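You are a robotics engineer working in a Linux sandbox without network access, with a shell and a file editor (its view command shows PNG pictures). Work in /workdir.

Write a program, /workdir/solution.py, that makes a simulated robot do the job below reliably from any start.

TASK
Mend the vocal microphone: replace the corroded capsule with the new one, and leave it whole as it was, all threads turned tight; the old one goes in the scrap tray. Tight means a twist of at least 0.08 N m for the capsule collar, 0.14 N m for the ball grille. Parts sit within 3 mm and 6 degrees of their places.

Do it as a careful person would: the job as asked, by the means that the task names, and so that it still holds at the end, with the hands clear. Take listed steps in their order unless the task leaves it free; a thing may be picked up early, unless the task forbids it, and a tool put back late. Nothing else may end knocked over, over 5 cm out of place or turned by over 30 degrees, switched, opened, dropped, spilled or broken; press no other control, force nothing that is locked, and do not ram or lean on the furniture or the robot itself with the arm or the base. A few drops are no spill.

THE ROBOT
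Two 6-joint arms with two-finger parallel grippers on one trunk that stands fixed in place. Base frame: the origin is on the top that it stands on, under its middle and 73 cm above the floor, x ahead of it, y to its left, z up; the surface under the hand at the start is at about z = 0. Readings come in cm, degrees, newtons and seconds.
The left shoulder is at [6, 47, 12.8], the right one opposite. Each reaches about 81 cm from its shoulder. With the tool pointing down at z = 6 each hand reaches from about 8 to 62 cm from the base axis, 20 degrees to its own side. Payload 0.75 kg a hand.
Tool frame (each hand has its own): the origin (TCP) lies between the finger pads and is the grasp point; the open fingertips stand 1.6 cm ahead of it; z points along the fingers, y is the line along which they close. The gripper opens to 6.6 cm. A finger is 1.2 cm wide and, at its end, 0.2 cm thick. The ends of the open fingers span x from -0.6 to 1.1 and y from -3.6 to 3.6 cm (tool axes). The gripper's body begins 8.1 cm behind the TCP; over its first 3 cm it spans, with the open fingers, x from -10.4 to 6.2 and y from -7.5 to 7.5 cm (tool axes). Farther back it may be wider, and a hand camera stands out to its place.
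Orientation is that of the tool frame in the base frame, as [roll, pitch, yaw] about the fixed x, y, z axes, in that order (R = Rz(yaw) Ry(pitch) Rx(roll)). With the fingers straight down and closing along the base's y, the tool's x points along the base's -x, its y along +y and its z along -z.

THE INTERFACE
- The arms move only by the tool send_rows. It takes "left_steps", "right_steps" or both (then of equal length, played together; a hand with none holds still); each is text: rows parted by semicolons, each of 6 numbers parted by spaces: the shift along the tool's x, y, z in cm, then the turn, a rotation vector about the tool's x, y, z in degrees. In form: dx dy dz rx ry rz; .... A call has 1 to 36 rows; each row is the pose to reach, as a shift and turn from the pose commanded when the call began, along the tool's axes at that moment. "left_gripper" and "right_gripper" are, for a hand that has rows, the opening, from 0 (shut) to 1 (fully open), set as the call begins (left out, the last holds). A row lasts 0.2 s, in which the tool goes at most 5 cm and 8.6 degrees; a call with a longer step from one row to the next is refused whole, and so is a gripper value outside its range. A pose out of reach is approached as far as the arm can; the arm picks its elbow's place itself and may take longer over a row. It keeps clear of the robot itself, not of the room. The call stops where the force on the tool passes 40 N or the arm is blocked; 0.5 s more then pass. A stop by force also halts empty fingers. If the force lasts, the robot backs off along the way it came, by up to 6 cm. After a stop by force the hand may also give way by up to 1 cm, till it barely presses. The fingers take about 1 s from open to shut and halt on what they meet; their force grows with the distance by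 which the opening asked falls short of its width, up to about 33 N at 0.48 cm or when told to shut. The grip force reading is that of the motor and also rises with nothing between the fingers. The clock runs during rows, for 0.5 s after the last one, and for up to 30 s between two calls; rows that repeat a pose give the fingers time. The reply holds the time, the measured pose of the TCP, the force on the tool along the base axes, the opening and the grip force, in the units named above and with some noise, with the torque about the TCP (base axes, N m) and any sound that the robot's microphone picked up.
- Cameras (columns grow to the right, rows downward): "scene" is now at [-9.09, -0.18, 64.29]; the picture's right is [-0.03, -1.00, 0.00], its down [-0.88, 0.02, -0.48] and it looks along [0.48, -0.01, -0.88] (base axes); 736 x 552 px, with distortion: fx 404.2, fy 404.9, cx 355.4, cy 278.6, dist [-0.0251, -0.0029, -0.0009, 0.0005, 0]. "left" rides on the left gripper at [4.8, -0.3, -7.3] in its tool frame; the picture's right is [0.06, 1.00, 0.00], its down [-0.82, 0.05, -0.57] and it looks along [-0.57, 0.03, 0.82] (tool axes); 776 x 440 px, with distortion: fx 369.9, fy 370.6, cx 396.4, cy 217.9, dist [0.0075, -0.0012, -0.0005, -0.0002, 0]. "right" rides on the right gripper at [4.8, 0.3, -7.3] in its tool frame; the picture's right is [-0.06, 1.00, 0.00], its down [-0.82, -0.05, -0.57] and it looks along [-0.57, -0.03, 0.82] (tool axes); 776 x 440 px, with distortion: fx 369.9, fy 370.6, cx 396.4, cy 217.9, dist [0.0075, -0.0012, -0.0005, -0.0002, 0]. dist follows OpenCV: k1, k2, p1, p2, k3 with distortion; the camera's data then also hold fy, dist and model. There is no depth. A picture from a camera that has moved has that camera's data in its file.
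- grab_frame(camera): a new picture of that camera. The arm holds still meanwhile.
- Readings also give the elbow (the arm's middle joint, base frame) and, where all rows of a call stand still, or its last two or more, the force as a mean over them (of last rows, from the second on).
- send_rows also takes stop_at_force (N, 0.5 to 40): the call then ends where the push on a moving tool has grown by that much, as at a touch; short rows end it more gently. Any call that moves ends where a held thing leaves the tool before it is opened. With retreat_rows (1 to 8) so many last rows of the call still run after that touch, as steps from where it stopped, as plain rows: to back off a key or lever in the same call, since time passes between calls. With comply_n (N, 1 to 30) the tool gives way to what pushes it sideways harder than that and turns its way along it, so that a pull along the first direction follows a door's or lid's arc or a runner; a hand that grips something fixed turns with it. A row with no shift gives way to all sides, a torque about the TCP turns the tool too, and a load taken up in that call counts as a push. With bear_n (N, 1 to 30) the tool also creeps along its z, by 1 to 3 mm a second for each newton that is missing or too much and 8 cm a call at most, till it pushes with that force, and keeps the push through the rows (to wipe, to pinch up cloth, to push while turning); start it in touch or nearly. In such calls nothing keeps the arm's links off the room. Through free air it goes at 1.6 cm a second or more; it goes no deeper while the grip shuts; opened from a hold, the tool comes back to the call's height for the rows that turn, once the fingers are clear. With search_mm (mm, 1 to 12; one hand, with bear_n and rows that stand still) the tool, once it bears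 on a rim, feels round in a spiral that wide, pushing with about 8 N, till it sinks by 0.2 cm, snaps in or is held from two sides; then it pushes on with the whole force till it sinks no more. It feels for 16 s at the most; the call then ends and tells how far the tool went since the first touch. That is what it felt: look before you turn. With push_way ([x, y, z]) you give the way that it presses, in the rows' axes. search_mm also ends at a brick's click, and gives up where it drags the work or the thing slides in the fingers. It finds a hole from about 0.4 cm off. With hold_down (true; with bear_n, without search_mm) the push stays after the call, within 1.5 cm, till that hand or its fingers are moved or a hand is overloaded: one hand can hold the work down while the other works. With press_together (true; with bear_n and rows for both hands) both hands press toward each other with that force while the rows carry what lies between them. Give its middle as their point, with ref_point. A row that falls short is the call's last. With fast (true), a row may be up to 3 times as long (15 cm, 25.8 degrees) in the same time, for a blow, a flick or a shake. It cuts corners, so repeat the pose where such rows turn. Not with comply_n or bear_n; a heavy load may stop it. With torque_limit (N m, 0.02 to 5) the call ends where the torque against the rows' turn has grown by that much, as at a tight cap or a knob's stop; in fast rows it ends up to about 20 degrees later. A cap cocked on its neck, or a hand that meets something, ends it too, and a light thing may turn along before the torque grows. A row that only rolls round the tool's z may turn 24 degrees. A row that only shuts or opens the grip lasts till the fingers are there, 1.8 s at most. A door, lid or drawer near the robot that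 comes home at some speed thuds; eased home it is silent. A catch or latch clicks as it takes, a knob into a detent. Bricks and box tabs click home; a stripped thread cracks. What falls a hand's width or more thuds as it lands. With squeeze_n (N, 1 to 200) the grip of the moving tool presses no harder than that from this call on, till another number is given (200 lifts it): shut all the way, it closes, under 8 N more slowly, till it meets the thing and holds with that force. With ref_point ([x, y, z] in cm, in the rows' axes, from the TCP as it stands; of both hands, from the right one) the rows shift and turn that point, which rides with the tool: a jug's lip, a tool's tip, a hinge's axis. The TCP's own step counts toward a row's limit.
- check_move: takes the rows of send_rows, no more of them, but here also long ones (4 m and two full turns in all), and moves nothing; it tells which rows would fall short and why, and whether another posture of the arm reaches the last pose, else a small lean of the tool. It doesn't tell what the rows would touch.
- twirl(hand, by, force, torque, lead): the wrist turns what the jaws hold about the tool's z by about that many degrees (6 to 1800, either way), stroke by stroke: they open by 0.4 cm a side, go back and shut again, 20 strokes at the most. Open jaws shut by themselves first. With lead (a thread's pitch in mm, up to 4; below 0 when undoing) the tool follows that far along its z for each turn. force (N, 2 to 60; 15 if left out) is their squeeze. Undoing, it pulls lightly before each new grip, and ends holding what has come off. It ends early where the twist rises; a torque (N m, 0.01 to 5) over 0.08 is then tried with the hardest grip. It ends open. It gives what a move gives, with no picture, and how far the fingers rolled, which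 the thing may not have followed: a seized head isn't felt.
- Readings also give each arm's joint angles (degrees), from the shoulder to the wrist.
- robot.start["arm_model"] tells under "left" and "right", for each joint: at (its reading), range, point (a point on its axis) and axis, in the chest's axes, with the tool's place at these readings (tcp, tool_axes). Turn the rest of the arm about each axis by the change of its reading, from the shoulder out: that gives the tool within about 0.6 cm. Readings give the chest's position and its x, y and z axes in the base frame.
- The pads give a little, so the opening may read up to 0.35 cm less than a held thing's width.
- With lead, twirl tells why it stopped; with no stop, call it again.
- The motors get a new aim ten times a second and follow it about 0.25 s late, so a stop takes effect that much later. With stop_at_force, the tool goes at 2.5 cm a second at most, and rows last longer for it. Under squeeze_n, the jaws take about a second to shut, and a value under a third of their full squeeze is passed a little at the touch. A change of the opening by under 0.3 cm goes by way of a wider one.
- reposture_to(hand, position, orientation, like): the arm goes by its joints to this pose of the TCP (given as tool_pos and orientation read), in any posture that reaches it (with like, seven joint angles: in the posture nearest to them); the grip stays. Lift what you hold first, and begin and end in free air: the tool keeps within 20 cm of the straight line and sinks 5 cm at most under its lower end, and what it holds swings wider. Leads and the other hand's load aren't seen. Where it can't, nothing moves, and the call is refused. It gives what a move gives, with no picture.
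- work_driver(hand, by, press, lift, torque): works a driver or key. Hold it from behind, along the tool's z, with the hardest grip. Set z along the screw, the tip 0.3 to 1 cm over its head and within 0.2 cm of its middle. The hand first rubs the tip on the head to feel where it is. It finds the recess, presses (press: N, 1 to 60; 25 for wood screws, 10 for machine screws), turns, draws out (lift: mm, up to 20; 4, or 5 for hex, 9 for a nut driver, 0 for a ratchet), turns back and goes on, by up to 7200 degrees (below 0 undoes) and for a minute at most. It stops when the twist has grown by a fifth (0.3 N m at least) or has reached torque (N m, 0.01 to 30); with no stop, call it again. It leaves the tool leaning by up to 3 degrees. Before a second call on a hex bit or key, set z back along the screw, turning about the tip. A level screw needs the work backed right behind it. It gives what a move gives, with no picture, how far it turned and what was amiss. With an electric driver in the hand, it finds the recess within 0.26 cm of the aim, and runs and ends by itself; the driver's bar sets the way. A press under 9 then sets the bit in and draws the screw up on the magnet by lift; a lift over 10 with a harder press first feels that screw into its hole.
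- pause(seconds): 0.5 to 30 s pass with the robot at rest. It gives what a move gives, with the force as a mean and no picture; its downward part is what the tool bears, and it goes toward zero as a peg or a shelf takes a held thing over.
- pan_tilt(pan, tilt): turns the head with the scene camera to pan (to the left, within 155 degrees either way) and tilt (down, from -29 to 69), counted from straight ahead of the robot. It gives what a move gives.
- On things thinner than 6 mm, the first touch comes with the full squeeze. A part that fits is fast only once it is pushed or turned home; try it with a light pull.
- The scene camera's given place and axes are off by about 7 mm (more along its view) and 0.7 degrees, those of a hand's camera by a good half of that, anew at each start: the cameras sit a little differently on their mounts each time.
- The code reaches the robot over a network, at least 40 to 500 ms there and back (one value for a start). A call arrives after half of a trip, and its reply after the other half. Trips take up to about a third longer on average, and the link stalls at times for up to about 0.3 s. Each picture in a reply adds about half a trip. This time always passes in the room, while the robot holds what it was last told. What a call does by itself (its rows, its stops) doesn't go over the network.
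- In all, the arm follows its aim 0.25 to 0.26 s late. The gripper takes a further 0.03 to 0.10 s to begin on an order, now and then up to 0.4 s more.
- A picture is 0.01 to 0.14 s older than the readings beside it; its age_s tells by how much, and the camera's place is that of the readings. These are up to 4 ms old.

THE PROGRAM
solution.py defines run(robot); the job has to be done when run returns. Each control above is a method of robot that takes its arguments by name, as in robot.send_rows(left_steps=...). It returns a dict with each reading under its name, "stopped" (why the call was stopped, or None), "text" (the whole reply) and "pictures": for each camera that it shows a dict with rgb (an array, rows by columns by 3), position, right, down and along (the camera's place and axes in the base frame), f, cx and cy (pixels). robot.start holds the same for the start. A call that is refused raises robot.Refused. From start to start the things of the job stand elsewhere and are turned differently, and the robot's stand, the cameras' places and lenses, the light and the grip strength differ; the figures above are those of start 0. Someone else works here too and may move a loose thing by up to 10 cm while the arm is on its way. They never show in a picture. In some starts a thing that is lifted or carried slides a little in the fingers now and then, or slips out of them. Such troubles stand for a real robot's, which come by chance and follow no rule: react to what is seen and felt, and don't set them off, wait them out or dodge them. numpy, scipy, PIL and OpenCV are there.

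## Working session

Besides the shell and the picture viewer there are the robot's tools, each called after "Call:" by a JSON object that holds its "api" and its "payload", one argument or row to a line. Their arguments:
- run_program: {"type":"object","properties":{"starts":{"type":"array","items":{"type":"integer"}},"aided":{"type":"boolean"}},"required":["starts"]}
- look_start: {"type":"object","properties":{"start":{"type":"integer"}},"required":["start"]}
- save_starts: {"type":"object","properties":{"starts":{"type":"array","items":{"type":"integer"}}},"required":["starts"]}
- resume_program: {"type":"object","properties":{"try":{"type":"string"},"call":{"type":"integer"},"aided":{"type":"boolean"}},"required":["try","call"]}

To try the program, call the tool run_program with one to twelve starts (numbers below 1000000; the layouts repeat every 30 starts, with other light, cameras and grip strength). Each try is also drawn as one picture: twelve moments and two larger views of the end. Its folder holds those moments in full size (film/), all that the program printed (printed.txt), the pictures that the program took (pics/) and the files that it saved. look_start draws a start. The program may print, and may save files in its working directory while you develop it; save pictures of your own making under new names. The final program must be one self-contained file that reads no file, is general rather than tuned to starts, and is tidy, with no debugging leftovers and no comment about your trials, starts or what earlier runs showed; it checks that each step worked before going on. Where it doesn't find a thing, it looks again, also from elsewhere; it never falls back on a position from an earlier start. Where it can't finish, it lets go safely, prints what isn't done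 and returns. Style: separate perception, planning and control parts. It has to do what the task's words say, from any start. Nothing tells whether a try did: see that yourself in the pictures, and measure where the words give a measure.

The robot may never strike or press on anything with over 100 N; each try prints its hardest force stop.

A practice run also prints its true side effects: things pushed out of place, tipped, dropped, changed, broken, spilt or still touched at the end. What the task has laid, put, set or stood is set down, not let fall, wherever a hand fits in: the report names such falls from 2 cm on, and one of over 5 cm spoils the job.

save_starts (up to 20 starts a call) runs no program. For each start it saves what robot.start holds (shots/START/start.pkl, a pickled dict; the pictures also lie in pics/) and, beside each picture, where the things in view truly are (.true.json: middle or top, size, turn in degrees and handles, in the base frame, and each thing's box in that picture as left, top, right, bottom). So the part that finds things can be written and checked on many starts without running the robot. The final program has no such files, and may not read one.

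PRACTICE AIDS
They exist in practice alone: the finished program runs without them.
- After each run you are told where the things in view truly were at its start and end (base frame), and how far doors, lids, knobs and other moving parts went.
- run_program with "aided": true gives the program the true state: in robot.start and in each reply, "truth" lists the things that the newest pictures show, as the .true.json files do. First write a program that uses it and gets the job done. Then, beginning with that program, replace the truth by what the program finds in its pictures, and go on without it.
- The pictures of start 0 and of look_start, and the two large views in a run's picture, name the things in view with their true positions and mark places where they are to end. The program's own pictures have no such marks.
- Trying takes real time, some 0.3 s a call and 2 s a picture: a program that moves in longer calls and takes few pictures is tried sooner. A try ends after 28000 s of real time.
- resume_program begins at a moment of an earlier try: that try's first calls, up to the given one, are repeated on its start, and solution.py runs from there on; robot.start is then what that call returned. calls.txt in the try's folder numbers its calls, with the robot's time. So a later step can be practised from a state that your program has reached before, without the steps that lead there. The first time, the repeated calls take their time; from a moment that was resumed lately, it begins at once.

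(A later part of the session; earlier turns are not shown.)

```bash
cd /workdir && cat src/e_arm.py dev/tail.py dev/load.py
```

```text
# ======================================================================
# Control: the arm
# ======================================================================

class Arm:
    """Moves the left arm to true poses, in spite of its joints' offsets, softness and friction."""

    # How far each joint trails its command because of friction, in degrees; and how that, and
    # the joint's sag, grow as the upper arm leans out.
    BAND = np.array([0.09, 0.45, 0.32, 0.04, 0.15, 0.06])
    BAND_GROWTH, SAG_GROWTH = np.eye(6)[1] * 0.42, np.eye(6)[1] * -1.05

    def __init__(self, robot, rig):
        self.robot, self.rig = robot, rig
        self._take(robot.start)
        self.aim, self.sag = self.joints.copy(), np.zeros(6)

    def _take(self, reply):
        self.reply = reply
        rough = np.array(reply["left_joint angles"], float)[Chain.JOINTS]
        fine = self.rig.chain.solve(read_pose(reply), rough)
        self.joints = rough if fine is None else fine

    @property
    def pose(self):
        return self.rig.tool(self.joints)

    @property
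    def width(self):
        return float(self.reply["left_gripper_width"])

    @property
    def force(self):
        return np.array(self.reply["left_ft_force"], float)

    @property
    def twist(self):
        """The torque against a roll of the tool in the way that tightens."""
        return float(-np.array(self.reply["left_ft_torque"]) @ self.pose[:3, 2])

    def _sag(self, joints):
        return self.sag + self.SAG_GROWTH * np.sin(np.radians(joints[1]))

    def _band(self, joints):
        return self.BAND + self.BAND_GROWTH * np.sin(np.radians(joints[1]))

    def _send(self, aims, **options):
        """Sends joint aims as rows. Tells why the arm stopped, if it did."""
        forward = self.rig.chain.forward
        for first in range(0, len(aims), 36):
            batch, origin = aims[first:first + 36], inverse(forward(self.aim))
            steps = [origin @ forward(aim) for aim in batch]
            rows = [np.r_[step[:3, 3], rotation_vector(step[:3, :3])] for step in steps]
            text = "; ".join(" ".join(f"{value:.4f}" for value in row) for row in rows)
            try:
                self._take(self.robot.send_rows(left_steps=text, **options))
            except self.robot.Refused as refusal:
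                raise Setback(f"a move was refused: {refusal}") from None
            stopped = self.reply["stopped"]
            if stopped:
                self.aim = self._aim_after(stopped, [self.aim, *batch])
                return stopped
            self.aim = np.array(batch[-1])
            if np.abs(self.aim - self.joints - self._sag(self.joints)).max() > 8:
                self.aim = self.joints.copy()
                return "the arm fell short"
        return None

    @staticmethod
    def _insist(stopped):
        if stopped:
            raise Setback(stopped)

    def _aim_after(self, stop, aims):
        """A stop leaves the command either on the rows' line or at the measured pose."""
        if "line" not in stop:
            return self.joints.copy()
        line = np.concatenate([np.linspace(a, b, 12) for a, b in zip(aims, aims[1:])])
        return line[np.abs(line - self.joints - self._sag(self.joints)).sum(1).argmin()]

    def _rows(self, start, end):
        """Joint aims that cut a move into rows which are short enough."""
        count = 1
        while True:
            aims = np.linspace(start, end, count + 1)
            poses = [self.rig.chain.forward(aim) for aim in aims]
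            moves = np.array([difference(a, b) for a, b in zip(poses, poses[1:])])
            excess = max(np.linalg.norm(moves[:, :3], axis=1).max() / 3, np.linalg.norm(moves[:, 3:], axis=1).max() / 8,
                         np.abs(aims[1] - aims[0]).max() / 8)
            if excess <= 1:
                return list(aims[1:])
            count = int(np.ceil(count * excess))

    def _move(self, way, rest=0):
        """Passes through joint angles, leading each joint by as much as it will trail."""
        aims, last = [self.aim], self.joints
        for joints in way:
            lead = self._sag(joints) + self._band(joints) * np.tanh((joints - last) / 0.08)
            aims += self._rows(aims[-1], joints + lead)
            last = joints
        self._insist(self._send(aims[1:] + aims[-1:] * rest))

    def _learn(self, before, joints):
        """Updates the joints' sag from where a move has left them."""
        lag, band = self.aim - joints - self._sag(joints), self._band(joints)
        moved, held = np.clip((joints - before) / 0.15, -1, 1), np.clip(0, lag - band, lag + band)
        self.sag += 0.6 * (held + np.abs(moved) * (lag - band * np.sign(moved) - held))

    def _joints_for(self, pose):
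        joints = self.rig.joints_for(pose, self.joints)
        if joints is None:
            raise Setback("a pose is out of reach")
        return joints

    def travel(self, way):
        before = way[-2] if len(way) > 1 else self.joints
        self._move(way, rest=2)
        self._learn(before, self.joints)

    def settle(self, pose, tolerance=0.08):
        """Corrects the tool's pose in free air till it is within a tolerance."""
        for _ in range(10):
            error = difference(self.pose, pose)
            if np.hypot(*error[:2]) < tolerance and abs(error[2]) < tolerance + 0.04 and np.abs(error[3:]).max() < 0.7:
                return
            before = self.joints
            self._move([self._joints_for(pose)])
            self._learn(before, self.joints)

    def creep(self, pose, step=0.5, force=7.5, give=1.2):
        """Goes straight to a pose in short steps. Gives up, and tells so, where the upright force
        against the move passes force, or the tool trails by more than give."""
        way = unit(pose[:3, 3] - self.pose[:3, 3])
        lead = left = (pose[:3, 3] - self.pose[:3, 3]) @ way
        while left > 0.15:
            before, lead = self.joints, lead - min(step, left)
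            self._move([self._joints_for(shifted(pose, -way * lead))])
            left = (pose[:3, 3] - self.pose[:3, 3]) @ way
            if -self.force[2] * np.sign(way[2]) > force or left - lead > give:
                return False
            self._learn(before, self._joints_for(shifted(self.pose, way * max(left - lead - 0.1, 0))))
        return True

    def wiggle(self, radius):
        """Circles the tool twice, keeping its push, so that what it presses down can find its way."""
        times = np.linspace(0, 1, 30)
        offsets = radius * np.clip(4 * np.minimum(times, 1 - times), 0, 1) * np.exp(4j * np.pi * times)
        jacobian = self.rig.chain.jacobian(self.joints)[1]
        steps = np.linalg.solve(jacobian, np.eye(6)[:, :2] @ [offsets.real, offsets.imag])
        self._insist(self._send(self.aim + steps.T))

    def relax(self):
        """Takes the push off the tool."""
        self._move([self.joints])

    def grip(self, opening, squeeze=200):
        self._insist(self._send([self.aim] * 2, left_gripper=opening / FULL_OPENING, squeeze_n=squeeze))

    def roll(self, angle, step=20.0, **options):
        """Rolls the tool about its z, the way that tightens if the angle is positive. Tells if it was stopped."""
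        turns = np.linspace(0, angle, int(abs(angle) / step - 1e-6) + 2)[1:]
        return self._send([self.aim + self.rig.chain.roll * turn for turn in turns], **options)

    def roll_freely(self, angle):
        self._insist(self.roll(angle))

    def wait(self, seconds):
        self._take(self.robot.pause(seconds=seconds))

    def look(self):
        return View(self.robot.grab_frame(camera="left")["pictures"]["left"], self.rig, self.joints, self.width)

# ---------------------------------------------------------------- dev instrumentation
import time as _time, traceback as _tb
np.set_printoptions(precision=2,suppress=True,linewidth=220)
_S=dict(log=[],views=[],fits=[],depth=0,truth={})
class _Rec:
    def __init__(s,robot): s._r=robot; s.start=robot.start; s.Refused=robot.Refused; s.n=0
    def __getattr__(s,n):
        def f(**k):
            r=getattr(s._r,n)(**k); s.n+=1
            if n=='grab_frame': _S['pic']=r['pictures'].get('left'); _S['truth']={t['name']:t for t in r.get('truth',[])}
            elif 'left_tool_pos' in r:
                A=_S['job'].arm; _S['log'].append((s.n,n,{a:b for a,b in k.items() if a!='left_steps'},r['left_tool_pos'],r['left_orientation'],r['left_joint angles'],r['left_ft_force'],r['left_ft_torque'],r['left_gripper_width'],r['stopped'],r['t'],A.aim.copy()))
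                if r['stopped']: _p('STOP',r['stopped'][:230])
                extra=[l for l in r['text'].split('\n') if any(w in l for w in ('sound','thud','click','crack','heard'))]
                if extra: _p('SOUND',extra)
            return r
        return f
_TR=open('trace.txt','w'); _print=print
def _p(*a): _print(f"{_S['rec'].n:4d}"+' '*_S['depth'],*a,file=_TR,flush=True)
def print(*a): _p('!!',*a); _print(_S['rec'].n,*a)
def _fmt(a):
    if isinstance(a,Part): return a.name.split()[-1] if a not in (OLD,NEW) else a.name.split()[0]
    if isinstance(a,Load): return _fmt(a.part)+'@'+_fmt(a.hold)
    if isinstance(a,np.ndarray) and a.shape==(4,4): return f'{a[:3,3]}z{a[:3,2]}'
    if isinstance(a,(tuple,list)) and len(a)<5 and not any(isinstance(x,(View,Lathe,tuple)) for x in a): return '('+' '.join(_fmt(x) for x in a)+')'
    if isinstance(a,(float,np.floating)): return f'{a:.2f}'
    if isinstance(a,(np.ndarray,int,bool,np.bool_,str,type(None))): return str(a).replace('\n','')
    return '.'
def _trace(cls,*names):
    for n in names:
        def w(s,*a,_f=getattr(cls,n),_n=n,**k):
            _p(_n,*map(_fmt,a)); _S['depth']+=1
            try: return _f(s,*a,**k)
            finally: _S['depth']-=1
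        setattr(cls,n,w)
def _result(cls,*names):
    for n in names:
        def w(s,*a,_f=getattr(cls,n),_n=n,**k):
            t=_time.process_time(); r=_f(s,*a,**k); _p(_n,'->',_fmt(r),'%.1fs'%(_time.process_time()-t)); return r
        setattr(cls,n,w)
_trace(Job,*'take park scrap fit secure recover check_scrap stand_back'.split())
_trace(Scout,'find','_inspect','sweep','find_tray')
_trace(Hand,'pick','set_down','slide_on','unscrew','tighten')
_result(Planner,'fitting','parking'); _result(Mapper,'holds')
def _look(s,_f=Arm.look):
    v=_f(s); v.number=len(_S['views']); p=_S['pic']; v.truth=_S['truth']
    _S['views'].append(dict(pic={**p,'rgb':None},call=_S['rec'].n,joints=s.joints,width=s.width,truth=_S['truth'])); return v
Arm.look=_look
def _true(name,views):
    t=next((v.truth[name] for v in views[::-1] if name in v.truth),None); m=_S.get('mic_true')
    if t is None or m is None or 'centre' not in t: return None
    o=np.array([6,47.]); a=bearing(_S['job'].bench.mic-o)-bearing(m-o)
    return (np.r_[o+rotation(UP*a)[:2,:2]@(np.array(t['centre'][:2])-o),t['centre'][2]],t.get('tilt'))
def _fit(n):
    f=globals()[n]
    def w(*a,**k):
        t=_time.process_time(); pose,sup=f(*a,**k); part=a[0].part if isinstance(a[0],Load) else a[0]; views=[a[1]] if n=='find_held' else a[1] if n=='find_on_microphone' else a[2]
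        world=views[0].tool@pose if n=='find_held' else pose; tr=_true(part.name,views)
        _S['fits'].append(dict(kind=n,part=part.name,views=[v.number for v in views],pose=world,support=sup,true=tr,stack=[p.name for p in _S['job'].bench.stack],call=_S['rec'].n))
        _p(n,_fmt(part),_fmt(pose),'sup %.2f'%sup,'' if tr is None else f'err{apply(world,UP*part.shape.height/2)-tr[0]} tilt {tilt_of(world):.0f}/{tr[1]}','%.1fs'%(_time.process_time()-t)); return pose,sup
    globals()[n]=w
for _n in ('find_resting','find_again','find_on_microphone','find_held'): _fit(_n)
def _chart(s,views,_f=Scout.chart):
    _f(s,views); b=s.bench; t=next((v.truth['ball grille'] for v in views if 'ball grille' in v.truth),None)
    if t: _S['mic_true']=np.array(t['centre'][:2])
    _p('mic',b.mic,'errors',s.arm.rig.errors,'tray',None if b.tray is None else b.tray.mean(0),'stand',b.lumps,'new',b.places.get(NEW))
Scout.chart=_chart
def find_handle(place,*a,_f=find_handle):
    r=_f(place,*a); _p('find_handle',r-place); return r
def _creep(s,pose,*a,_f=Arm.creep,**k):
    n=_S['rec'].n; z=s.pose[2,3]; r=_f(s,pose,*a,**k); e=difference(pose,s.pose)
    if VERBOSE or not r: _p(' creep',f'{z:.2f}->{pose[2,3]:.2f}',r,'err',e[:3],'F',s.force,'n',_S['rec'].n-n)
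    return r
Arm.creep=_creep
def _settle(s,pose,*a,_f=Arm.settle,**k):
    n=_S['rec'].n; _f(s,pose,*a,**k); n=_S['rec'].n-n
    if n>5 or VERBOSE>1: _p(' settle',difference(pose,s.pose),'n',n)
Arm.settle=_settle
def _roll(s,angle,*a,_f=Arm.roll,**k):
    q=s.joints; r=_f(s,angle,*a,**k)
    if 0<angle<3: _S.setdefault('tw',[]).append(round(s.twist,2))
    elif k and VERBOSE: _p(' roll %.0f did %.0f twist %.2f w %.2f'%(angle,(s.joints-q)@s.rig.chain.roll,s.twist,s.width),s.pose[:3,3])
    return r
Arm.roll=_roll
def _tight(s,*a,_f=Hand.tighten):
    try: return _f(s,*a)
    finally: _p(' twists',_S.pop('tw',None))
Hand.tighten=_tight
VERBOSE=1
_run=run
import io as _io, os as _os
class _Pk(pickle.Pickler):
    def persistent_id(s,o):
        if o is _S['rec']: return ('robot',)
        if isinstance(o,Part): return ('g',next(n for n in ('OLD','NEW','COLLAR','FILTER','GRILLE') if globals()[n] is o))
        if isinstance(o,type) and globals().get(o.__name__) is o: return ('g',o.__name__)
        if isinstance(o,dict) and 'left_tool_pos' in o: return ('reply',)
class _Un(pickle.Unpickler):
    def persistent_load(s,p): return _S['rec'] if p[0]=='robot' else _S['rec'].start if p[0]=='reply' else globals()[p[1]]
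def _step(s,_f=Job.step):
    b=_io.BytesIO(); _Pk(b).dump((s.__dict__,_S.get('mic_true'))); _S.setdefault('ck',{})[_S['rec'].n]=__import__('zlib').compress(b.getvalue(),1); return _f(s)
Job.step=_step
def _init(s,robot,_f=Job.__init__):
    _S['job']=s
    if RESUME and 'left' not in robot.start.get('pictures',{}):
        st=pickle.load(open(f'/workdir/runs/{RESUME[0][0]}/log.pkl','rb'))['start']; robot.start={**st,**robot.start,'pictures':{'left':{**st['pictures']['left'],'rgb':np.zeros((2,2,3))}}}
    _f(s,robot)
    if RESUME:
        def far(c):
            l=[l for l in pickle.load(open(f'/workdir/runs/{c[0]}/log.pkl','rb'))['log'] if l[0]<=c[1]][-1]; return np.abs(np.array(l[5])-robot.start['left_joint angles']).sum()
        run_,n=min(RESUME,key=far); _print('resumed',run_,n,far((run_,n))); d,_S['mic_true']=_Un(_io.BytesIO(__import__('zlib').decompress(pickle.load(open(f'/workdir/runs/{run_}/ck.pkl','rb'))[n]))).load()
        def merge(new,old):
            for k,v in new.__dict__.items(): old.__dict__.setdefault(k,v)
        [merge(getattr(s,k),d[k]) for k in ('hand','bench','arm','scout','planner')]
        s.__dict__.update(d); robot.n=n; 
RESUME=None
Job.__init__=_init
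def run(robot):
    _S['rec']=_Rec(robot); t=_time.time()
    try: _run(_S['rec'])
    except Exception: print(_tb.format_exc())
    J=_S['job']; print('END real %.0fs cpu %.0fs'%(_time.time()-t,_time.process_time()),[_fmt(p) for p in J.bench.stack],J.scrapped)
    pickle.dump(_S.get('ck'),open('ck.pkl','wb'))
    s0=_S['rec'].start; st={k:v for k,v in s0.items() if k!='pictures'}; st['pictures']={'left':{**s0['pictures']['left'],'rgb':None}}
    pickle.dump(dict(start=st,log=_S['log'],views=_S['views'],fits=_S['fits'],errors=J.arm.rig.errors,mic=J.bench.mic,relief=J.bench.relief,tray=J.bench.tray,wood=J.scout.mapper and J.scout.mapper.wood),open('log.pkl','wb'))
import glob,os,time,sys
for _f in ['/workdir/dev/head.py']+sorted(glob.glob('/workdir/src/*.py')): exec(compile(open(_f).read(),_f,'exec'))
np.set_printoptions(precision=2,suppress=True,linewidth=200)
def load(path,rig=None):
    d=pickle.load(open(path if path.endswith('pkl') else path+'/log.pkl','rb')); rig=rig or Rig(d['start']); views=[]; last=d['start']
    for i,(n,k,r,tag) in enumerate(d['log']):
        if n=='grab_frame':
            if 'left' not in r['pictures']: continue
            p=dict(r['pictures']['left']); p['rgb']=cv2.imdecode(p['rgb'],1)
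            v=View(p,rig,np.array(last['left_joint angles'])[Chain.JOINTS],last['left_gripper_width']); v.tag=tag; v.call=i+1; v.truth={t['name']:t for t in r.get('truth',[])}; views.append(v)
        elif 'left_tool_pos' in r: last=r
    return d,rig,views
def show(ims,cols,name='v.png',sc=1):
    ims=[cv2.resize(a,None,fx=sc,fy=sc,interpolation=cv2.INTER_AREA) if sc!=1 else a for a in ims]
    while len(ims)%cols: ims.append(ims[0]*0)
    cv2.imwrite('/workdir/dev/'+name,np.vstack([np.hstack(ims[i:i+cols]) for i in range(0,len(ims),cols)])[:,:,::-1])
def overlay(v,items,size=200,zoom=2,text='',centre=None):
    "items: (shape,pose[,others])"
    O=[Outline(v,*it) for it in items]; allp=np.concatenate([o.pixels for o in O])
    c=centre if centre is not None else (np.array(v.size)/2 if not len(allp) else (allp.min(0)+allp.max(0))/2)
    M=np.array([[zoom,0,zoom*(size/2-c[0])],[0,zoom,zoom*(size/2-c[1])]]); a=cv2.warpAffine(v.rgb,M,(int(size*zoom),)*2,flags=cv2.INTER_CUBIC)
    for o in O:
        if not len(o.points): continue
        s=o.snap(2)
        for p,w in zip(o.pixels@M[:,:2].T+M[:,2],s): cv2.circle(a,tuple(int(x*8) for x in p),7,(0,255,0) if w>.4 else (255,0,255),-1,cv2.LINE_AA,3)
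    cv2.putText(a,text,(4,16),0,.5,(0,255,255),1); return a
import json
def load_pic(path,rig,width,q=None):
    j=json.load(open(path.replace('.png','.json'))); j['rgb']=cv2.imread(path)[:,:,::-1].copy()
    return View(j,rig,np.array([69,10,80,0,90,60.]) if q is None else q,width)
PARTS={p.name:p for p in (OLD,NEW,COLLAR,FILTER,GRILLE)}
class Run:
        s.path=path; s.L=pickle.load(open(path+'/log.pkl','rb')); s.rig=Rig(s.L['start']); s.rig.set_errors(s.L['errors']); s.mic=s.L['mic']; s.fits=s.L['fits']; s._v={}
    def view(s,i):
        if i not in s._v:
            m=s.L['views'][i]; f=sorted(glob.glob(s.path+'/pics/*_left.png'),key=lambda n:int(os.path.basename(n).split('_')[0]))[i-len(s.L['views'])]
            v=View({**m['pic'],'rgb':cv2.imread(f)[:,:,::-1].copy()},s.rig,m['joints'],m['width']); v.truth=m['truth']; v.call=m['call']; s._v[i]=v
        return s._v[i]
def bench_of(R):
    b=Bench(); b.mic=R.mic; b.tray=R.L['tray']; b.set_relief(R.L['relief']); return b
def joints_at(R,n):
    l=[l for l in R.L['log'] if l[0]<=n][-1]; return np.array(l[5])[Chain.JOINTS]
```

```bash
cd /workdir && for s in 612 613; do echo "=== $s"; head -3 runs/049_start$s/printed.txt; awk '/DROP/{c++} c>=1' runs/049_start$s/trace.txt | cut -c1-170 | grep -v " creep " | head -120; done
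```

```text
=== 612
123 PLAN [('collar', 'over', 1), ('filter', 'over', 1), ('corroded', 'raised', 0)]
303 DROP ('corroded', 'raised', 0) [18.89  8.98 19.37]
303 Setback: dropped on purpose
 303   !! DROP ('corroded', 'raised', 0) [18.89  8.98 19.37]
 303 !! Setback: dropped on purpose
 303 recover
 313 find corroded
 317  find_on_microphone corroded [18.68  9.46 12.61]z[0.01 0.01 1.  ] sup 0.72 err[ 0.03 -0.12 -0.02] tilt 0/0 0.3s
 317 take corroded
 317  find_tray
 321  pick corroded [18.68  9.46 12.61]z[0.01 0.01 1.  ]
 323   find_again corroded [18.68  9.46 12.59]z[0.01 0.01 1.  ] sup 0.75 err[ 0.03 -0.13 -0.03] tilt 0/0 0.2s
 341   find_held corroded [ 0.6  -0.13  3.13]z[ 0.01 -0.   -1.  ] sup 0.74 err[ 0.03 -0.04  0.01] tilt 0/1 0.2s
 341 scrap corroded@[ 0.6  -0.13  3.13]z[ 0.01 -0.   -1.  ]
 341  set_down [11.49  2.54  0.4 ]z[0. 0. 1.]
 343   find_held corroded [ 0.56 -0.12  3.14]z[ 0.01 -0.   -1.  ] sup 0.66 err[ 0.22 -0.23  0.04] tilt 1/0 0.2s
 363  check_scrap
 363   find_tray
 367   holds -> True 0.0s
 367 take new
 367  pick new [25.34 22.83 -0.02]z[0. 0. 1.]
 369   find_again new [25.34 22.83 -0.01]z[0. 0. 1.] sup 0.89 err[-0.23  0.04 -0.04] tilt 0/0 0.1s
 390   find_held new [ 0.53 -0.17  3.4 ]z[-0.01  0.01 -1.  ] sup 0.62 err[-0.15  0.04 -0.11] tilt 1/0 0.2s
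 390 fitting -> -75 0.0s
 390 fit new -75
 390  slide_on -75 [0. 0.]
 392   find_held new [ 0.57 -0.12  3.38]z[-0.02 -0.   -1.  ] sup 0.79 err[ 0.04 -0.1  -0.04] tilt 1/1 0.3s
 392   find_handle [0. 0.]
 420 secure new
 424  find_on_microphone new [18.66  9.51 12.57]z[ 0.01 -0.    1.  ] sup 0.77 err[ 0.01 -0.09 -0.05] tilt 0/0 0.3s
 424 take collar
 424  pick collar [23. 30.  0.]z[0. 0. 1.]
 426   find_again collar [23.05 29.88 -0.01]z[0. 0. 1.] sup 0.78 err[-0.34  0.02 -0.06] tilt 0/0 0.1s
 448   find_held collar [ 0.5  -0.15  1.9 ]z[-0.    0.01 -1.  ] sup 0.69 err[-0.28 -0.01  0.01] tilt 1/0 0.2s
 448 fitting -> -75 0.0s
 448 fit collar -75
 448  slide_on -75 [0. 0.]
 451   !! DROP ('collar', 'over', 1) [18.83  9.07 20.73]
 451 !! Setback: dropped on purpose
 451 recover
 461 find collar
 465  find_on_microphone collar [18.7   9.49 13.45]z[ 0.01 -0.    1.  ] sup 0.72 err[ 0.04 -0.11 -0.  ] tilt 0/0 0.3s
 465 take collar
 465  unscrew collar 13.45
 490    settle [ 0.02  0.01  0.    0.06 -0.15  0.06] n 6
 502   find_held collar [ 0.31 -0.14  1.83]z[ 0.    0.01 -1.  ] sup 0.71 err[ 0.08 -0.1  -0.06] tilt 0/0 0.2s
 502 fitting -> -75 0.0s
 502 fit collar -75
 502  slide_on -75 [-0.  0.]
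 504   find_held collar [ 0.32 -0.14  1.81]z[ 0.  0. -1.] sup 0.73 err[ 0.04 -0.09 -0.01] tilt 1/1 0.2s
 504   find_handle [0. 0.]
 517    settle [-0.04 -0.03 -0.04  0.01  0.11 -0.05] n 8
 521   SOUND ['heard: snap']
 532 !! Setback: the capsule collar didn't slide on
 532 recover
 539 fitting -> -45 0.0s
 539 fit collar -45
 539  slide_on -45 [ 0.01 -0.08]
 541   find_held collar [ 0.53 -0.15  1.67]z[-0.23  0.01 -0.97] sup 0.74 err[ 0.07 -0.1  -0.05] tilt 13/13 0.3s
 541   find_handle [0. 0.]
 570 secure collar
 574  find_on_microphone collar [18.7   9.5  13.48]z[-0. -0.  1.] sup 0.71 err[ 0.04 -0.1   0.03] tilt 0/0 0.3s
 574  tighten collar 13.48
 590    roll 180 did 180 twist 0.02 w 2.69 [18.63  9.62 15.24]
 596    roll 180 did 180 twist 0.01 w 2.66 [18.6   9.61 15.09]
 602    roll 180 did 179 twist 0.03 w 2.66 [18.56  9.59 15.1 ]
 608    roll 180 did 180 twist 0.05 w 2.66 [18.54  9.63 15.03]
 616    settle [-0.    0.01 -0.05 -0.04 -0.08  0.07] n 6
 618    roll 180 did 180 twist 0.02 w 2.67 [18.58  9.61 14.98]
 625    roll 180 did 179 twist 0.05 w 2.68 [18.56  9.6  14.97]
 634   STOP stopped in row 7 (left hand): the torque grew by the amount asked; the commanded pose is now the measured one
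 634    roll 180 did 49 twist -0.11 w 2.66 [18.8   9.56 14.94]
 649   twists [0.02, 0.03, 0.1, 0.15, 0.14, 0.2, 0.17, 0.15, 0.36]
 653  find_on_microphone collar [18.68  9.48 13.15]z[ 0.01 -0.01  1.  ] sup 0.69 err[ 0.02 -0.12 -0.  ] tilt 1/0 0.3s
 653 take filter
 653  pick filter [32.  7.  0.]z[0. 0. 1.]
 655   find_again filter [32.14  7.   -0.02]z[0. 0. 1.] sup 0.84 err[ 0.05  0.12 -0.07] tilt 0/0 0.2s
 676   find_held filter [ 0.55 -0.14  2.25]z[ 0. -0. -1.] sup 0.76 err[ 0.07  0.1  -0.03] tilt 0/0 0.2s
 676 fitting -> -45 0.0s
 676 fit filter -45
 676  slide_on -45 [0. 0.]
 678   SOUND ['heard: thud']
 679   !! DROP ('filter', 'over', 1) [19.2   8.85 20.93]
 679 !! Setback: dropped on purpose
 679 recover
 689 find filter
 693  find_on_microphone filter [18.64  9.97 14.56]z[0.03 0.1  0.99] sup 0.24 err[-3.58  6.83 14.3 ] tilt 6/148 1.1s
 699  _inspect filter [23.   3.5]
 706   find_resting filter [23.85  3.79  1.48]z[-0.94 -0.34 -0.06] sup 0.32 err[ 0.21  0.01 -0.31] tilt 93/148 3.9s
 706  _inspect filter [22.5 17. ]
 712  _inspect filter [10.5  6.5]
 718  sweep 0
 740  _inspect filter [23.  3.]
 747   find_resting filter [23.26  2.16  1.33]z[-0.36  0.91  0.2 ] sup 0.33 err[ 0.47  0.2  -0.09] tilt 79/148 4.8s
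 747  sweep 15
 769  _inspect filter [22.5  3. ]
 775   find_resting filter [23.24  2.26  0.81]z[-0.39  0.89  0.25] sup 0.38 err[ 0.4   0.26 -0.53] tilt 76/148 3.8s
 775 take filter
 775  pick filter [23.24  2.26  0.81]z[-0.39  0.89  0.25]
 777   find_again filter [22.66  2.6   0.96]z[-0.46  0.85  0.25] sup 0.18 err[-0.28  0.55 -0.37] tilt 76/148 0.2s
 777 !! Setback: the pop filter isn't where it was
 777 recover
 786 find filter
 786  _inspect filter [22.76  3.32]
 792   find_resting filter [23.28  2.25  0.79]z[-0.39  0.9   0.21] sup 0.40 err[ 0.44  0.27 -0.6 ] tilt 78/148 5.2s
 798  _inspect filter [22.5  3.5]
 804   find_resting filter [23.77  4.17  1.28]z[-0.86 -0.51 -0.05] sup 0.35 err[ 0.26  0.15 -0.49] tilt 93/148 4.3s
 804  _inspect filter [ 7.  13.5]
 811  _inspect filter [25. 15.]
 817  sweep 0
 839  _inspect filter [22.5  3. ]
 845   find_resting filter [23.02  2.03  1.29]z[-0.41  0.88  0.23] sup 0.36 err[ 0.15  0.02 -0.08] tilt 77/148 4.1s
 845  sweep 15
 867  _inspect filter [23.  3.]
 874   find_resting filter [23.77  4.04  1.55]z[-0.88 -0.47 -0.13] sup 0.34 err[ 0.23  0.08 -0.34] tilt 97/148 4.8s
 874 take filter
 874  pick filter [23.28  2.25  0.79]z[-0.39  0.9   0.21]
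 876   find_again filter [22.67  2.54  0.88]z[-0.44  0.87  0.23] sup 0.17 err[-0.24  0.52 -0.49] tilt 77/148 0.1s
 876 !! Setback: the pop filter isn't where it was
 876 recover
 885 find filter
 885  _inspect filter [22.81  3.33]
 891   find_resting filter [23.3   2.27  0.76]z[-0.39  0.89  0.22] sup 0.38 err[ 0.46  0.28 -0.62] tilt 77/148 5.2s
=== 613
106 PLAN [('filter', 'over', 1), ('filter', 'mid', 1), ('corroded', 'raised', 0)]
291 DROP ('corroded', 'raised', 0) [19.41 -0.56 19.1 ]
291 Setback: dropped on purpose
 291   !! DROP ('corroded', 'raised', 0) [19.41 -0.56 19.1 ]
 291 !! Setback: dropped on purpose
 291 recover
 301 find corroded
 305  find_on_microphone corroded [18.66 -0.58 12.28]z[0.03 0.33 0.94] sup 0.28 err[-7.2  -3.5  13.14] tilt 20/95 1.0s
 311  _inspect corroded [25.  4.]
 317   find_resting corroded [27.82  4.09  1.3 ]z[-0.97 -0.22 -0.12] sup 0.54 err[-0.01  0.08  0.06] tilt 97/95 3.7s
 317 find_tray
 321 take corroded
 321  find_tray
 325  pick corroded [27.82  4.09  1.3 ]z[-0.97 -0.22 -0.12]
 327   find_again corroded [27.78  4.06  1.27]z[-0.97 -0.2  -0.1 ] sup 0.51 err[-0.06  0.09  0.07] tilt 96/95 0.2s
 345   find_held corroded [ 3.13 -0.13  0.25]z[-0.94  0.01  0.35] sup 0.38 err[0.05 0.08 0.12] tilt 93/91 0.5s
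 345 scrap corroded@[2.87 0.   0.11]z[-0.91  0.    0.4 ]
 345  set_down [ 19.69 -10.29   1.44]z[-0.5  -0.87  0.  ]
 347   find_held corroded [ 3.27 -0.1  -0.09]z[-0.92  0.    0.38] sup 0.47 err[0.33 0.23 0.25] tilt 89/85 0.5s
 366  check_scrap
 366   find_tray
 370   holds -> True 0.0s
 370 take new
 370  pick new [26.9  10.33 -0.08]z[0. 0. 1.]
 372   find_again new [26.92 10.35 -0.06]z[0. 0. 1.] sup 0.72 err[-0.07  0.09 -0.09] tilt 0/0 0.1s
 392   find_held new [ 0.5  -0.08  3.29]z[-0. -0. -1.] sup 0.70 err[-0.06  0.16 -0.05] tilt 1/0 0.2s
 392 fitting -> -75 0.0s
 392 fit new -75
 392  slide_on -75 [0. 0.]
 394   find_held new [ 0.51 -0.07  3.3 ]z[-0.01 -0.01 -1.  ] sup 0.73 err[-0.01  0.04 -0.06] tilt 1/1 0.2s
 394   find_handle [0. 0.]
 408   SOUND ['heard: snap']
 418 secure new
 422  find_on_microphone new [19.27 -0.18 12.44]z[-0.    0.01  1.  ] sup 0.71 err[-0.   -0.   -0.09] tilt 1/0 0.4s
 422 take collar
 422  pick collar [17. 23.  0.]z[0. 0. 1.]
 424   find_again collar [17.05 22.88 -0.01]z[0. 0. 1.] sup 0.73 err[-0.18  0.01 -0.07] tilt 0/0 0.2s
 444   find_held collar [ 0.47 -0.09  1.93]z[ 0.01 -0.   -1.  ] sup 0.67 err[-0.16 -0.1  -0.08] tilt 0/0 0.2s
 444 fitting -> -75 0.1s
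 444 fit collar -75
 444  slide_on -75 [0. 0.]
 446   find_held collar [ 0.49 -0.09  2.36]z[ 0. -0. -1.] sup 0.68 err[ 0.04 -0.07 -0.05] tilt 0/0 0.2s
 446   find_handle [0. 0.]
 470 secure collar
 474  find_on_microphone collar [19.25 -0.14 13.46]z[ 0.01 -0.    1.  ] sup 0.65 err[-0.01  0.01  0.01] tilt 1/0 0.3s
 474  tighten collar 13.46
 491    roll 180 did 179 twist 0.08 w 2.65 [19.23 -0.04 15.17]
 495    roll 180 did 180 twist 0.01 w 2.64 [19.33 -0.02 15.09]
 500    roll 180 did 179 twist 0.03 w 2.61 [19.27 -0.02 15.03]
 507    roll 180 did 180 twist 0.05 w 2.62 [19.26 -0.02 14.93]
 515    settle [ 0.03 -0.04  0.07 -0.28 -0.09 -0.1 ] n 6
 517    roll 180 did 180 twist 0.02 w 2.64 [19.29 -0.04 15.03]
 521   STOP stopped in row 23 (left hand): the torque grew by the amount asked; the commanded pose is now the measured one
 521    roll 180 did 171 twist -0.13 w 2.64 [19.31 -0.03 14.91]
 531   STOP stopped in row 3 (left hand): the torque grew by the amount asked; the commanded pose is now the measured one
 531    roll 180 did 4 twist -0.18 w 2.61 [19.24 -0.01 14.96]
 541   twists [0.01, 0.03, 0.14, 0.17, 0.17, 0.17, 0.08, 0.32]
 545  find_on_microphone collar [19.21 -0.15 13.14]z[0.03 0.   1.  ] sup 0.65 err[-0.04  0.   -0.01] tilt 2/0 0.3s
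 545 take filter
 545  pick filter [ 7. 18.  0.]z[0. 0. 1.]
 547   find_again filter [ 7.11 17.8  -0.03]z[0. 0. 1.] sup 0.75 err[-0.17 -0.18 -0.08] tilt 0/0 0.1s
 570   find_held filter [ 0.56 -0.1   2.25]z[ 0.02  0.   -1.  ] sup 0.70 err[-0.14 -0.15  0.02] tilt 1/0 0.2s
 570 fitting -> 30 0.1s
 570 fit filter 30
 570  slide_on 30 [0. 0.]
 572   SOUND ['heard: thud']
 573   !! DROP ('filter', 'mid', 1) [15.14  4.64 20.86]
 573 !! Setback: dropped on purpose
 573 recover
 576 find filter
 576  _inspect filter [15.14  4.63]
 589  _inspect filter [12.5 -2.5]
 595   find_resting filter [12.67 -2.6   2.85]z[ 0.  0. -1.] sup 0.71 err[ 0.03 -0.12 -0.1 ] tilt 180/180 3.6s
 595 take filter
 595  pick filter [12.67 -2.6   2.85]z[ 0.  0. -1.]
 597   find_again filter [12.69 -2.57  2.86]z[ 0.  0. -1.] sup 0.59 err[ 0.04 -0.09 -0.09] tilt 180/180 0.1s
 614   find_held filter [ 0.84 -0.09 -0.42]z[-0.19  0.    0.98] sup 0.55 err[ 0.03 -0.04 -0.07] tilt 179/180 0.4s
 614 park filter@[ 0.84 -0.09 -0.42]z[-0.19  0.    0.98]
 614  parking -> [28.   9.   2.9]z[-0. -0. -1.] 0.3s
 614  set_down [28.   9.   2.9]z[-0. -0. -1.]
 617   find_held filter [ 0.83 -0.09 -0.41]z[-0.19 -0.    0.98] sup 0.59 err[-0.09  0.06 -0.01] tilt 180/179 0.2s
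 636 take filter
 636  pick filter [28.   9.   2.9]z[-0. -0. -1.]
 638   find_again filter [28.03  8.71  2.89]z[-0. -0. -1.] sup 0.68 err[-0.04  0.06 -0.06] tilt 180/180 0.1s
 653   find_held filter [-0.24 -0.11 -0.38]z[0.58 0.01 0.81] sup 0.64 err[-0.02  0.14  0.01] tilt 180/180 0.2s
 653 park filter@[-0.24 -0.11 -0.38]z[0.58 0.01 0.81]
 653  parking -> [28.   9.   2.9]z[-0.  0. -1.] 72.1s
 653  set_down [28.   9.   2.9]z[-0.  0. -1.]
 655   find_held filter [-0.24 -0.11 -0.38]z[0.58 0.01 0.81] sup 0.62 err[-0.06  0.11  0.01] tilt 180/180 0.2s
 675 take filter
 675  pick filter [28.   9.   2.9]z[-0.  0. -1.]
 677   find_again filter [28.12  8.8   2.9 ]z[-0.  0. -1.] sup 0.67 err[-0.06  0.15 -0.05] tilt 180/180 0.2s
 692   find_held filter [-0.27 -0.12 -0.47]z[0.59 0.02 0.81] sup 0.63 err[-0.01  0.13 -0.06] tilt 179/179 0.2s
 692 park filter@[-0.27 -0.12 -0.47]z[0.59 0.02 0.81]
 692  parking -> [28.   9.   2.9]z[-0.  0. -1.] 80.8s
 692  set_down [28.   9.   2.9]z[-0.  0. -1.]
 694   find_held filter [-0.27 -0.12 -0.46]z[0.59 0.02 0.81] sup 0.61 err[-0.03  0.05  0.02] tilt 180/180 0.3s
 714 take filter
 714  pick filter [28.   9.   2.9]z[-0.  0. -1.]
 716   find_again filter [27.97  8.89  2.88]z[-0.  0. -1.] sup 0.69 err[-0.01  0.04 -0.07] tilt 180/180 0.2s
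 731   find_held filter [-0.2  -0.11 -0.45]z[0.58 0.01 0.81] sup 0.63 err[-0.04  0.1   0.  ] tilt 179/180 0.2s
 731 park filter@[-0.2  -0.11 -0.45]z[0.58 0.01 0.81]
 731  parking -> [28.   9.   2.9]z[ 0. -0. -1.] 81.9s
 731  set_down [28.   9.   2.9]z[ 0. -0. -1.]
 733   find_held filter [-0.2  -0.11 -0.45]z[0.58 0.01 0.81] sup 0.61 err[0.01 0.17 0.04] tilt 180/180 0.3s
 752 take filter
 752  pick filter [28.   9.   2.9]z[ 0. -0. -1.]
 754   find_again filter [28.04  8.99  2.9 ]z[ 0. -0. -1.] sup 0.68 err[-0.03  0.04 -0.05] tilt 180/180 0.2s
 770   find_held filter [-0.32 -0.11 -0.41]z[0.58 0.01 0.81] sup 0.63 err[-0.04  0.12  0.01] tilt 179/179 0.3s
 770 park filter@[-0.32 -0.11 -0.41]z[0.58 0.01 0.81]
 770  parking -> [28.   9.   2.9]z[ 0. -0. -1.] 93.2s
 770  set_down [28.   9.   2.9]z[ 0. -0. -1.]
 772   find_held filter [-0.32 -0.11 -0.41]z[0.58 0.01 0.81] sup 0.60 err[-0.07  0.1  -0.07] tilt 180/180 0.2s
 791 take filter
 791  pick filter [28.   9.   2.9]z[ 0. -0. -1.]
 793   find_again filter [27.99  8.98  2.88]z[ 0. -0. -1.] sup 0.68 err[ 0.01  0.13 -0.07] tilt 180/180 0.2s
 808   find_held filter [-0.18 -0.09 -0.41]z[ 0.59 -0.01  0.81] sup 0.64 err[ 0.03  0.05 -0.05] tilt 180/180 0.3s
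 808 park filter@[-0.18 -0.09 -0.41]z[ 0.59 -0.01  0.81]
 808  parking -> [28.   9.   2.9]z[ 0. -0. -1.] 89.0s
 808  set_down [28.   9.   2.9]z[ 0. -0. -1.]
 810   find_held filter [-0.18 -0.09 -0.41]z[ 0.59 -0.01  0.81] sup 0.63 err[-0.03  0.15  0.  ] tilt 180/180 0.2s
 830 take filter
 830  pick filter [28.   9.   2.9]z[ 0. -0. -1.]
```

```bash
cd /workdir && for s in 615 621 618; do echo "=== $s"; head -1 runs/049_start$s/printed.txt; grep -n "mic \[" runs/049_start$s/trace.txt | cut -c1-200; awk '/DROP/{c++} c>=1' runs/049_start$s/trace.txt | cut -c1-150 | grep -v -e " creep " -e " roll " -e "settle" -e "find_handle" -e "STOP" -e twists | head -$([ $s = 621 ] && echo 75 || echo 32); done
```

```text
=== 615
103 PLAN [('grille', 'raised', 0), ('filter', 'mid', 1), ('corroded', 'raised', 0)]
2:  30 mic [13.83  4.64] errors [ 0.06 -0.44  2.95  1.62  0.3  -0.1  -0.55 -0.25 -0.1  -0.29 -0.2 ] tray [ 16.22 -12.37] stand [array([11. , 17.5])] new [12. 12.]
 105   !! DROP ('grille', 'raised', 0) [14.01  4.96 22.97]
 105 !! Setback: dropped on purpose
 105 recover
 115 find grille
 119  find_on_microphone grille [13.87  4.69 12.46]z[-0.01 -0.    1.  ] sup 0.56 err[ 0.06 -0.12 -0.01] tilt 0/0 0.7s
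 119 take grille
 119  unscrew grille 12.46
 153   find_held grille [0.39 0.09 3.33]z[-0.01 -0.01 -1.  ] sup 0.65 err[-0.01 -0.15 -0.05] tilt 1/1 0.5s
 153 park grille@[0.39 0.09 3.33]z[-0.01 -0.01 -1.  ]
 153  parking -> [22. 15.  0.]z[0. 0. 1.] 0.1s
 153  set_down [22. 15.  0.]z[0. 0. 1.]
 155   find_held grille [0.38 0.07 3.33]z[-0.   -0.01 -1.  ] sup 0.67 err[ 0.02 -0.09 -0.04] tilt 1/1 0.5s
 174 take filter
 174  pick filter [13.83  4.64 14.45]z[0. 0. 1.]
 176   find_again filter [13.82  4.66 14.44]z[0. 0. 1.] sup 0.74 err[ 0.02 -0.15 -0.01] tilt 0/0 0.2s
 201   find_held filter [0.39 0.05 1.75]z[ 0.02 -0.   -1.  ] sup 0.77 err[-0.   -0.11 -0.02] tilt 1/0 0.2s
 201 park filter@[0.39 0.05 1.75]z[ 0.02 -0.   -1.  ]
 201  parking -> [ 1. 19.  0.]z[0. 0. 1.] 0.1s
 201  set_down [ 1. 19.  0.]z[0. 0. 1.]
 203   find_held filter [0.39 0.05 1.75]z[ 0.02 -0.   -1.  ] sup 0.77 err[-0.03 -0.21  0.02] tilt 0/1 0.2s
 221 take collar
 221  unscrew collar 13.15
 289   find_held collar [0.35 0.06 1.88]z[ 0. -0. -1.] sup 0.64 err[-0.01 -0.15 -0.08] tilt 1/0 0.2s
 289 park collar@[0.35 0.06 1.88]z[ 0. -0. -1.]
 289  parking -> [19. 24.  0.]z[0. 0. 1.] 0.1s
 289  set_down [19. 24.  0.]z[0. 0. 1.]
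 291   find_held collar [0.32 0.05 1.89]z[ 0.01 -0.   -1.  ] sup 0.75 err[-0.01 -0.13 -0.04] tilt 1/1 0.2s
 309 take corroded
 309  find_tray
 313  pick corroded [13.83  4.64 12.5 ]z[0. 0. 1.]
 315   find_again corroded [13.83  4.68 12.49]z[0. 0. 1.] sup 0.75 err[ 0.03 -0.13 -0.04] tilt 0/0 0.1s
 329   SOUND ['heard: pop']
=== 621
113 PLAN [('corroded', 'raised', 0), ('filter', 'mid', 1), ('corroded', 'mid', 0)]
2:  30 mic [19.86 10.05] errors [ 0.16 -0.04 -0.01 -0.18  4.5  -0.13  0.06  0.01 -0.37  0.12 -0.05] tray [13.25 -3.25] stand [array([17., 23.])] new [19.5  5.5]
 292   !! DROP ('corroded', 'raised', 0) [19.86  9.86 19.36]
 292 !! Setback: dropped on purpose
 292 recover
 302 find corroded
 306  find_on_microphone corroded [19.83 10.02 12.61]z[0.   0.01 1.  ] sup 0.72 err[-0.03  0.01 -0.01] tilt 0/0 0.3s
 306 take corroded
 306  find_tray
 310  pick corroded [19.83 10.02 12.61]z[0.   0.01 1.  ]
 312   find_again corroded [19.81 10.05 12.58]z[0.   0.01 1.  ] sup 0.76 err[-0.04  0.04 -0.04] tilt 0/0 0.2s
 331   find_held corroded [0.45 0.11 3.18]z[ 0.   -0.01 -1.  ] sup 0.62 err[-0.03  0.06  0.03] tilt 1/1 0.2s
 331 scrap corroded@[0.45 0.11 3.18]z[ 0.   -0.01 -1.  ]
 331  set_down [13.25 -3.25  0.4 ]z[0. 0. 1.]
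 333   SOUND ['heard: thud']
 334   !! DROP ('corroded', 'mid', 0) [18.15  4.14 17.31]
 334 !! Setback: dropped on purpose
 334 recover
 337 find corroded
 337  _inspect corroded [18.15  4.12]
 344   find_resting corroded [16.42  0.37  2.08]z[ 0.16  0.99 -0.01] sup 0.18 err[ 2.85 -3.79  1.07] tilt 90/95 4.1s
 344   find_resting corroded [15.71  5.49  1.21]z[-0.93  0.35 -0.09] sup 0.56 err[-0.    0.08  0.02] tilt 95/95 4.0s
 344 find_tray
 348 take corroded
 348  find_tray
 352  pick corroded [15.71  5.49  1.21]z[-0.93  0.35 -0.09]
 354   find_again corroded [15.72  5.58  1.05]z[-0.94  0.33 -0.06] sup 0.61 err[-0.01  0.13 -0.07] tilt 94/95 0.2s
 373   find_held corroded [3.1  0.03 1.38]z[-0.99  0.02 -0.12] sup 0.49 err[-0.03  0.08 -0.17] tilt 95/95 0.6s
 373 scrap corroded@[3.1  0.03 1.38]z[-0.99  0.02 -0.12]
 373  set_down [12.56 -0.68  1.2 ]z[ 0.25 -0.95  0.17]
 376   find_held corroded [3.13 0.05 1.32]z[-0.99  0.01 -0.12] sup 0.54 err[-0.05 -0.02 -0.16] tilt 80/79 0.4s
 397  check_scrap
 397   find_tray
 401   holds -> True 0.0s
 401 take new
 401  pick new [19.84  5.57  0.82]z[0. 0. 1.]
 404   find_again new [20.74  6.95  0.86]z[0. 0. 1.] sup 0.26 err[-15.33   0.3    1.83] tilt 0/95 0.2s
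 404 !! Setback: the new capsule isn't where it was
 404 recover
 414 find new
 414  _inspect new [19.84  5.57]
 428  _inspect new [34.5  7. ]
 434   find_resting new [37.26  5.16  1.17]z[-0.63  0.77 -0.09] sup 0.56 err[-0.05  0.04  0.  ] tilt 95/95 4.1s
 434 take new
 434  pick new [37.26  5.16  1.17]z[-0.63  0.77 -0.09]
 434 !! Setback: the new capsule can't be reached
 434 recover
 437 find new
 437  _inspect new [35.56  7.25]
 443   find_resting new [37.27  5.15  1.2 ]z[-0.63  0.77 -0.09] sup 0.56 err[-0.04  0.02  0.01] tilt 95/95 4.2s
 443 take new
 443  pick new [37.27  5.15  1.2 ]z[-0.63  0.77 -0.09]
 443 !! Setback: the new capsule can't be reached
 443 recover
 446 find new
 446  _inspect new [35.57  7.23]
 452   find_resting new [37.27  5.17  1.17]z[-0.63  0.77 -0.09] sup 0.55 err[-0.06  0.04 -0.  ] tilt 95/95 3.4s
 452 take new
 452  pick new [37.27  5.17  1.17]z[-0.63  0.77 -0.09]
 452 !! Setback: the new capsule can't be reached
 452 recover
 455 find new
 455  _inspect new [35.55  7.25]
 461   find_resting new [37.26  5.17  1.13]z[-0.63  0.77 -0.09] sup 0.55 err[-0.04  0.04 -0.05] tilt 95/95 5.1s
 461 take new
 461  pick new [37.26  5.17  1.13]z[-0.63  0.77 -0.09]
 461 !! Setback: the new capsule can't be reached
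 461 recover
 464 find new
 464  _inspect new [35.57  7.26]
 470   find_resting new [37.26  5.16  1.2 ]z[-0.63  0.77 -0.09] sup 0.54 err[-0.06  0.03  0.02] tilt 95/95 5.0s
 470 take new
 470  pick new [37.26  5.16  1.2 ]z[-0.63  0.77 -0.09]
 470 !! Setback: the new capsule can't be reached
 470 recover
 473 find new
 473  _inspect new [35.55  7.24]
=== 618
112 PLAN [('corroded', 'raised', 0), ('corroded', 'mid', 0), ('corroded', 'raised', 0)]
2:  30 mic [14.4   4.88] errors [ 0.18  0.11 -0.08  0.95  1.53 -0.13  0.45 -0.39  0.54 -0.09 -0.1 ] tray [24.92 -3.87] stand [array([11.5, 18. ])] new [ 4. 23.]
 308   !! DROP ('corroded', 'raised', 0) [14.59  4.48 19.3 ]
 308 !! Setback: dropped on purpose
 308 recover
 318 find corroded
 322  find_on_microphone corroded [14.38  4.83 12.57]z[0.01 0.01 1.  ] sup 0.71 err[ 0.   -0.07 -0.05] tilt 1/0 0.3s
 322 take corroded
 322  find_tray
 326  pick corroded [14.38  4.83 12.57]z[0.01 0.01 1.  ]
 328   find_again corroded [14.38  4.88 12.57]z[0.01 0.01 1.  ] sup 0.67 err[ 0.01 -0.02 -0.05] tilt 1/0 0.1s
 350   find_held corroded [ 0.42 -0.05  3.25]z[ 0.02 -0.02 -1.  ] sup 0.65 err[ 0.04 -0.12 -0.07] tilt 1/0 0.2s
 350 scrap corroded@[ 0.42 -0.05  3.25]z[ 0.02 -0.02 -1.  ]
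 350  set_down [24.79 -3.94  0.4 ]z[0. 0. 1.]
 352   SOUND ['heard: thud']
 353   !! DROP ('corroded', 'mid', 0) [21.03 -1.8  18.38]
 353 !! Setback: dropped on purpose
 353 recover
 356 find corroded
 356  _inspect corroded [21.02 -1.79]
 362   find_resting corroded [21.77 -4.39  1.93]z[-0.83  0.56  0.02] sup 0.28 err[ 0.82 -0.74  0.07] tilt 89/29 3.8s
 368  _inspect corroded [ 26.5 -18.5]
 368  _inspect corroded [ 20. -18.]
 374   find_resting corroded [ 21.38 -20.94   1.09]z[-0.96  0.25  0.11] sup 0.17  4.8s
 374   find_resting corroded [ 17.92 -24.3    0.75]z[ 0.09  0.99 -0.08] sup 0.19  3.9s
 374  _inspect corroded [19.5 -2.5]
 380   find_resting corroded [19.91 -2.97 -0.38]z[0. 0. 1.] sup 0.25 err[ 0.59 -0.44 -0.3 ] tilt 0/29 4.9s
 380  sweep 0
 402  _inspect corroded [19.5 -2.5]
 408   find_resting corroded [19.27 -2.58  3.21]z[ 0.  0. -1.] sup 0.25 err[-0.05 -0.04 -0.67] tilt 180/29 4.8s
 408  _inspect corroded [ 20.  -18.5]
 414   find_resting corroded [ 21.33 -21.23   0.77]z[-0.99  0.17  0.  ] sup 0.19  5.2s
 414   find_resting corroded [ 17.81 -24.41   1.13]z[ 0.13  0.95 -0.3 ] sup 0.20  3.6s
 414  _inspect corroded [11. 18.]
```

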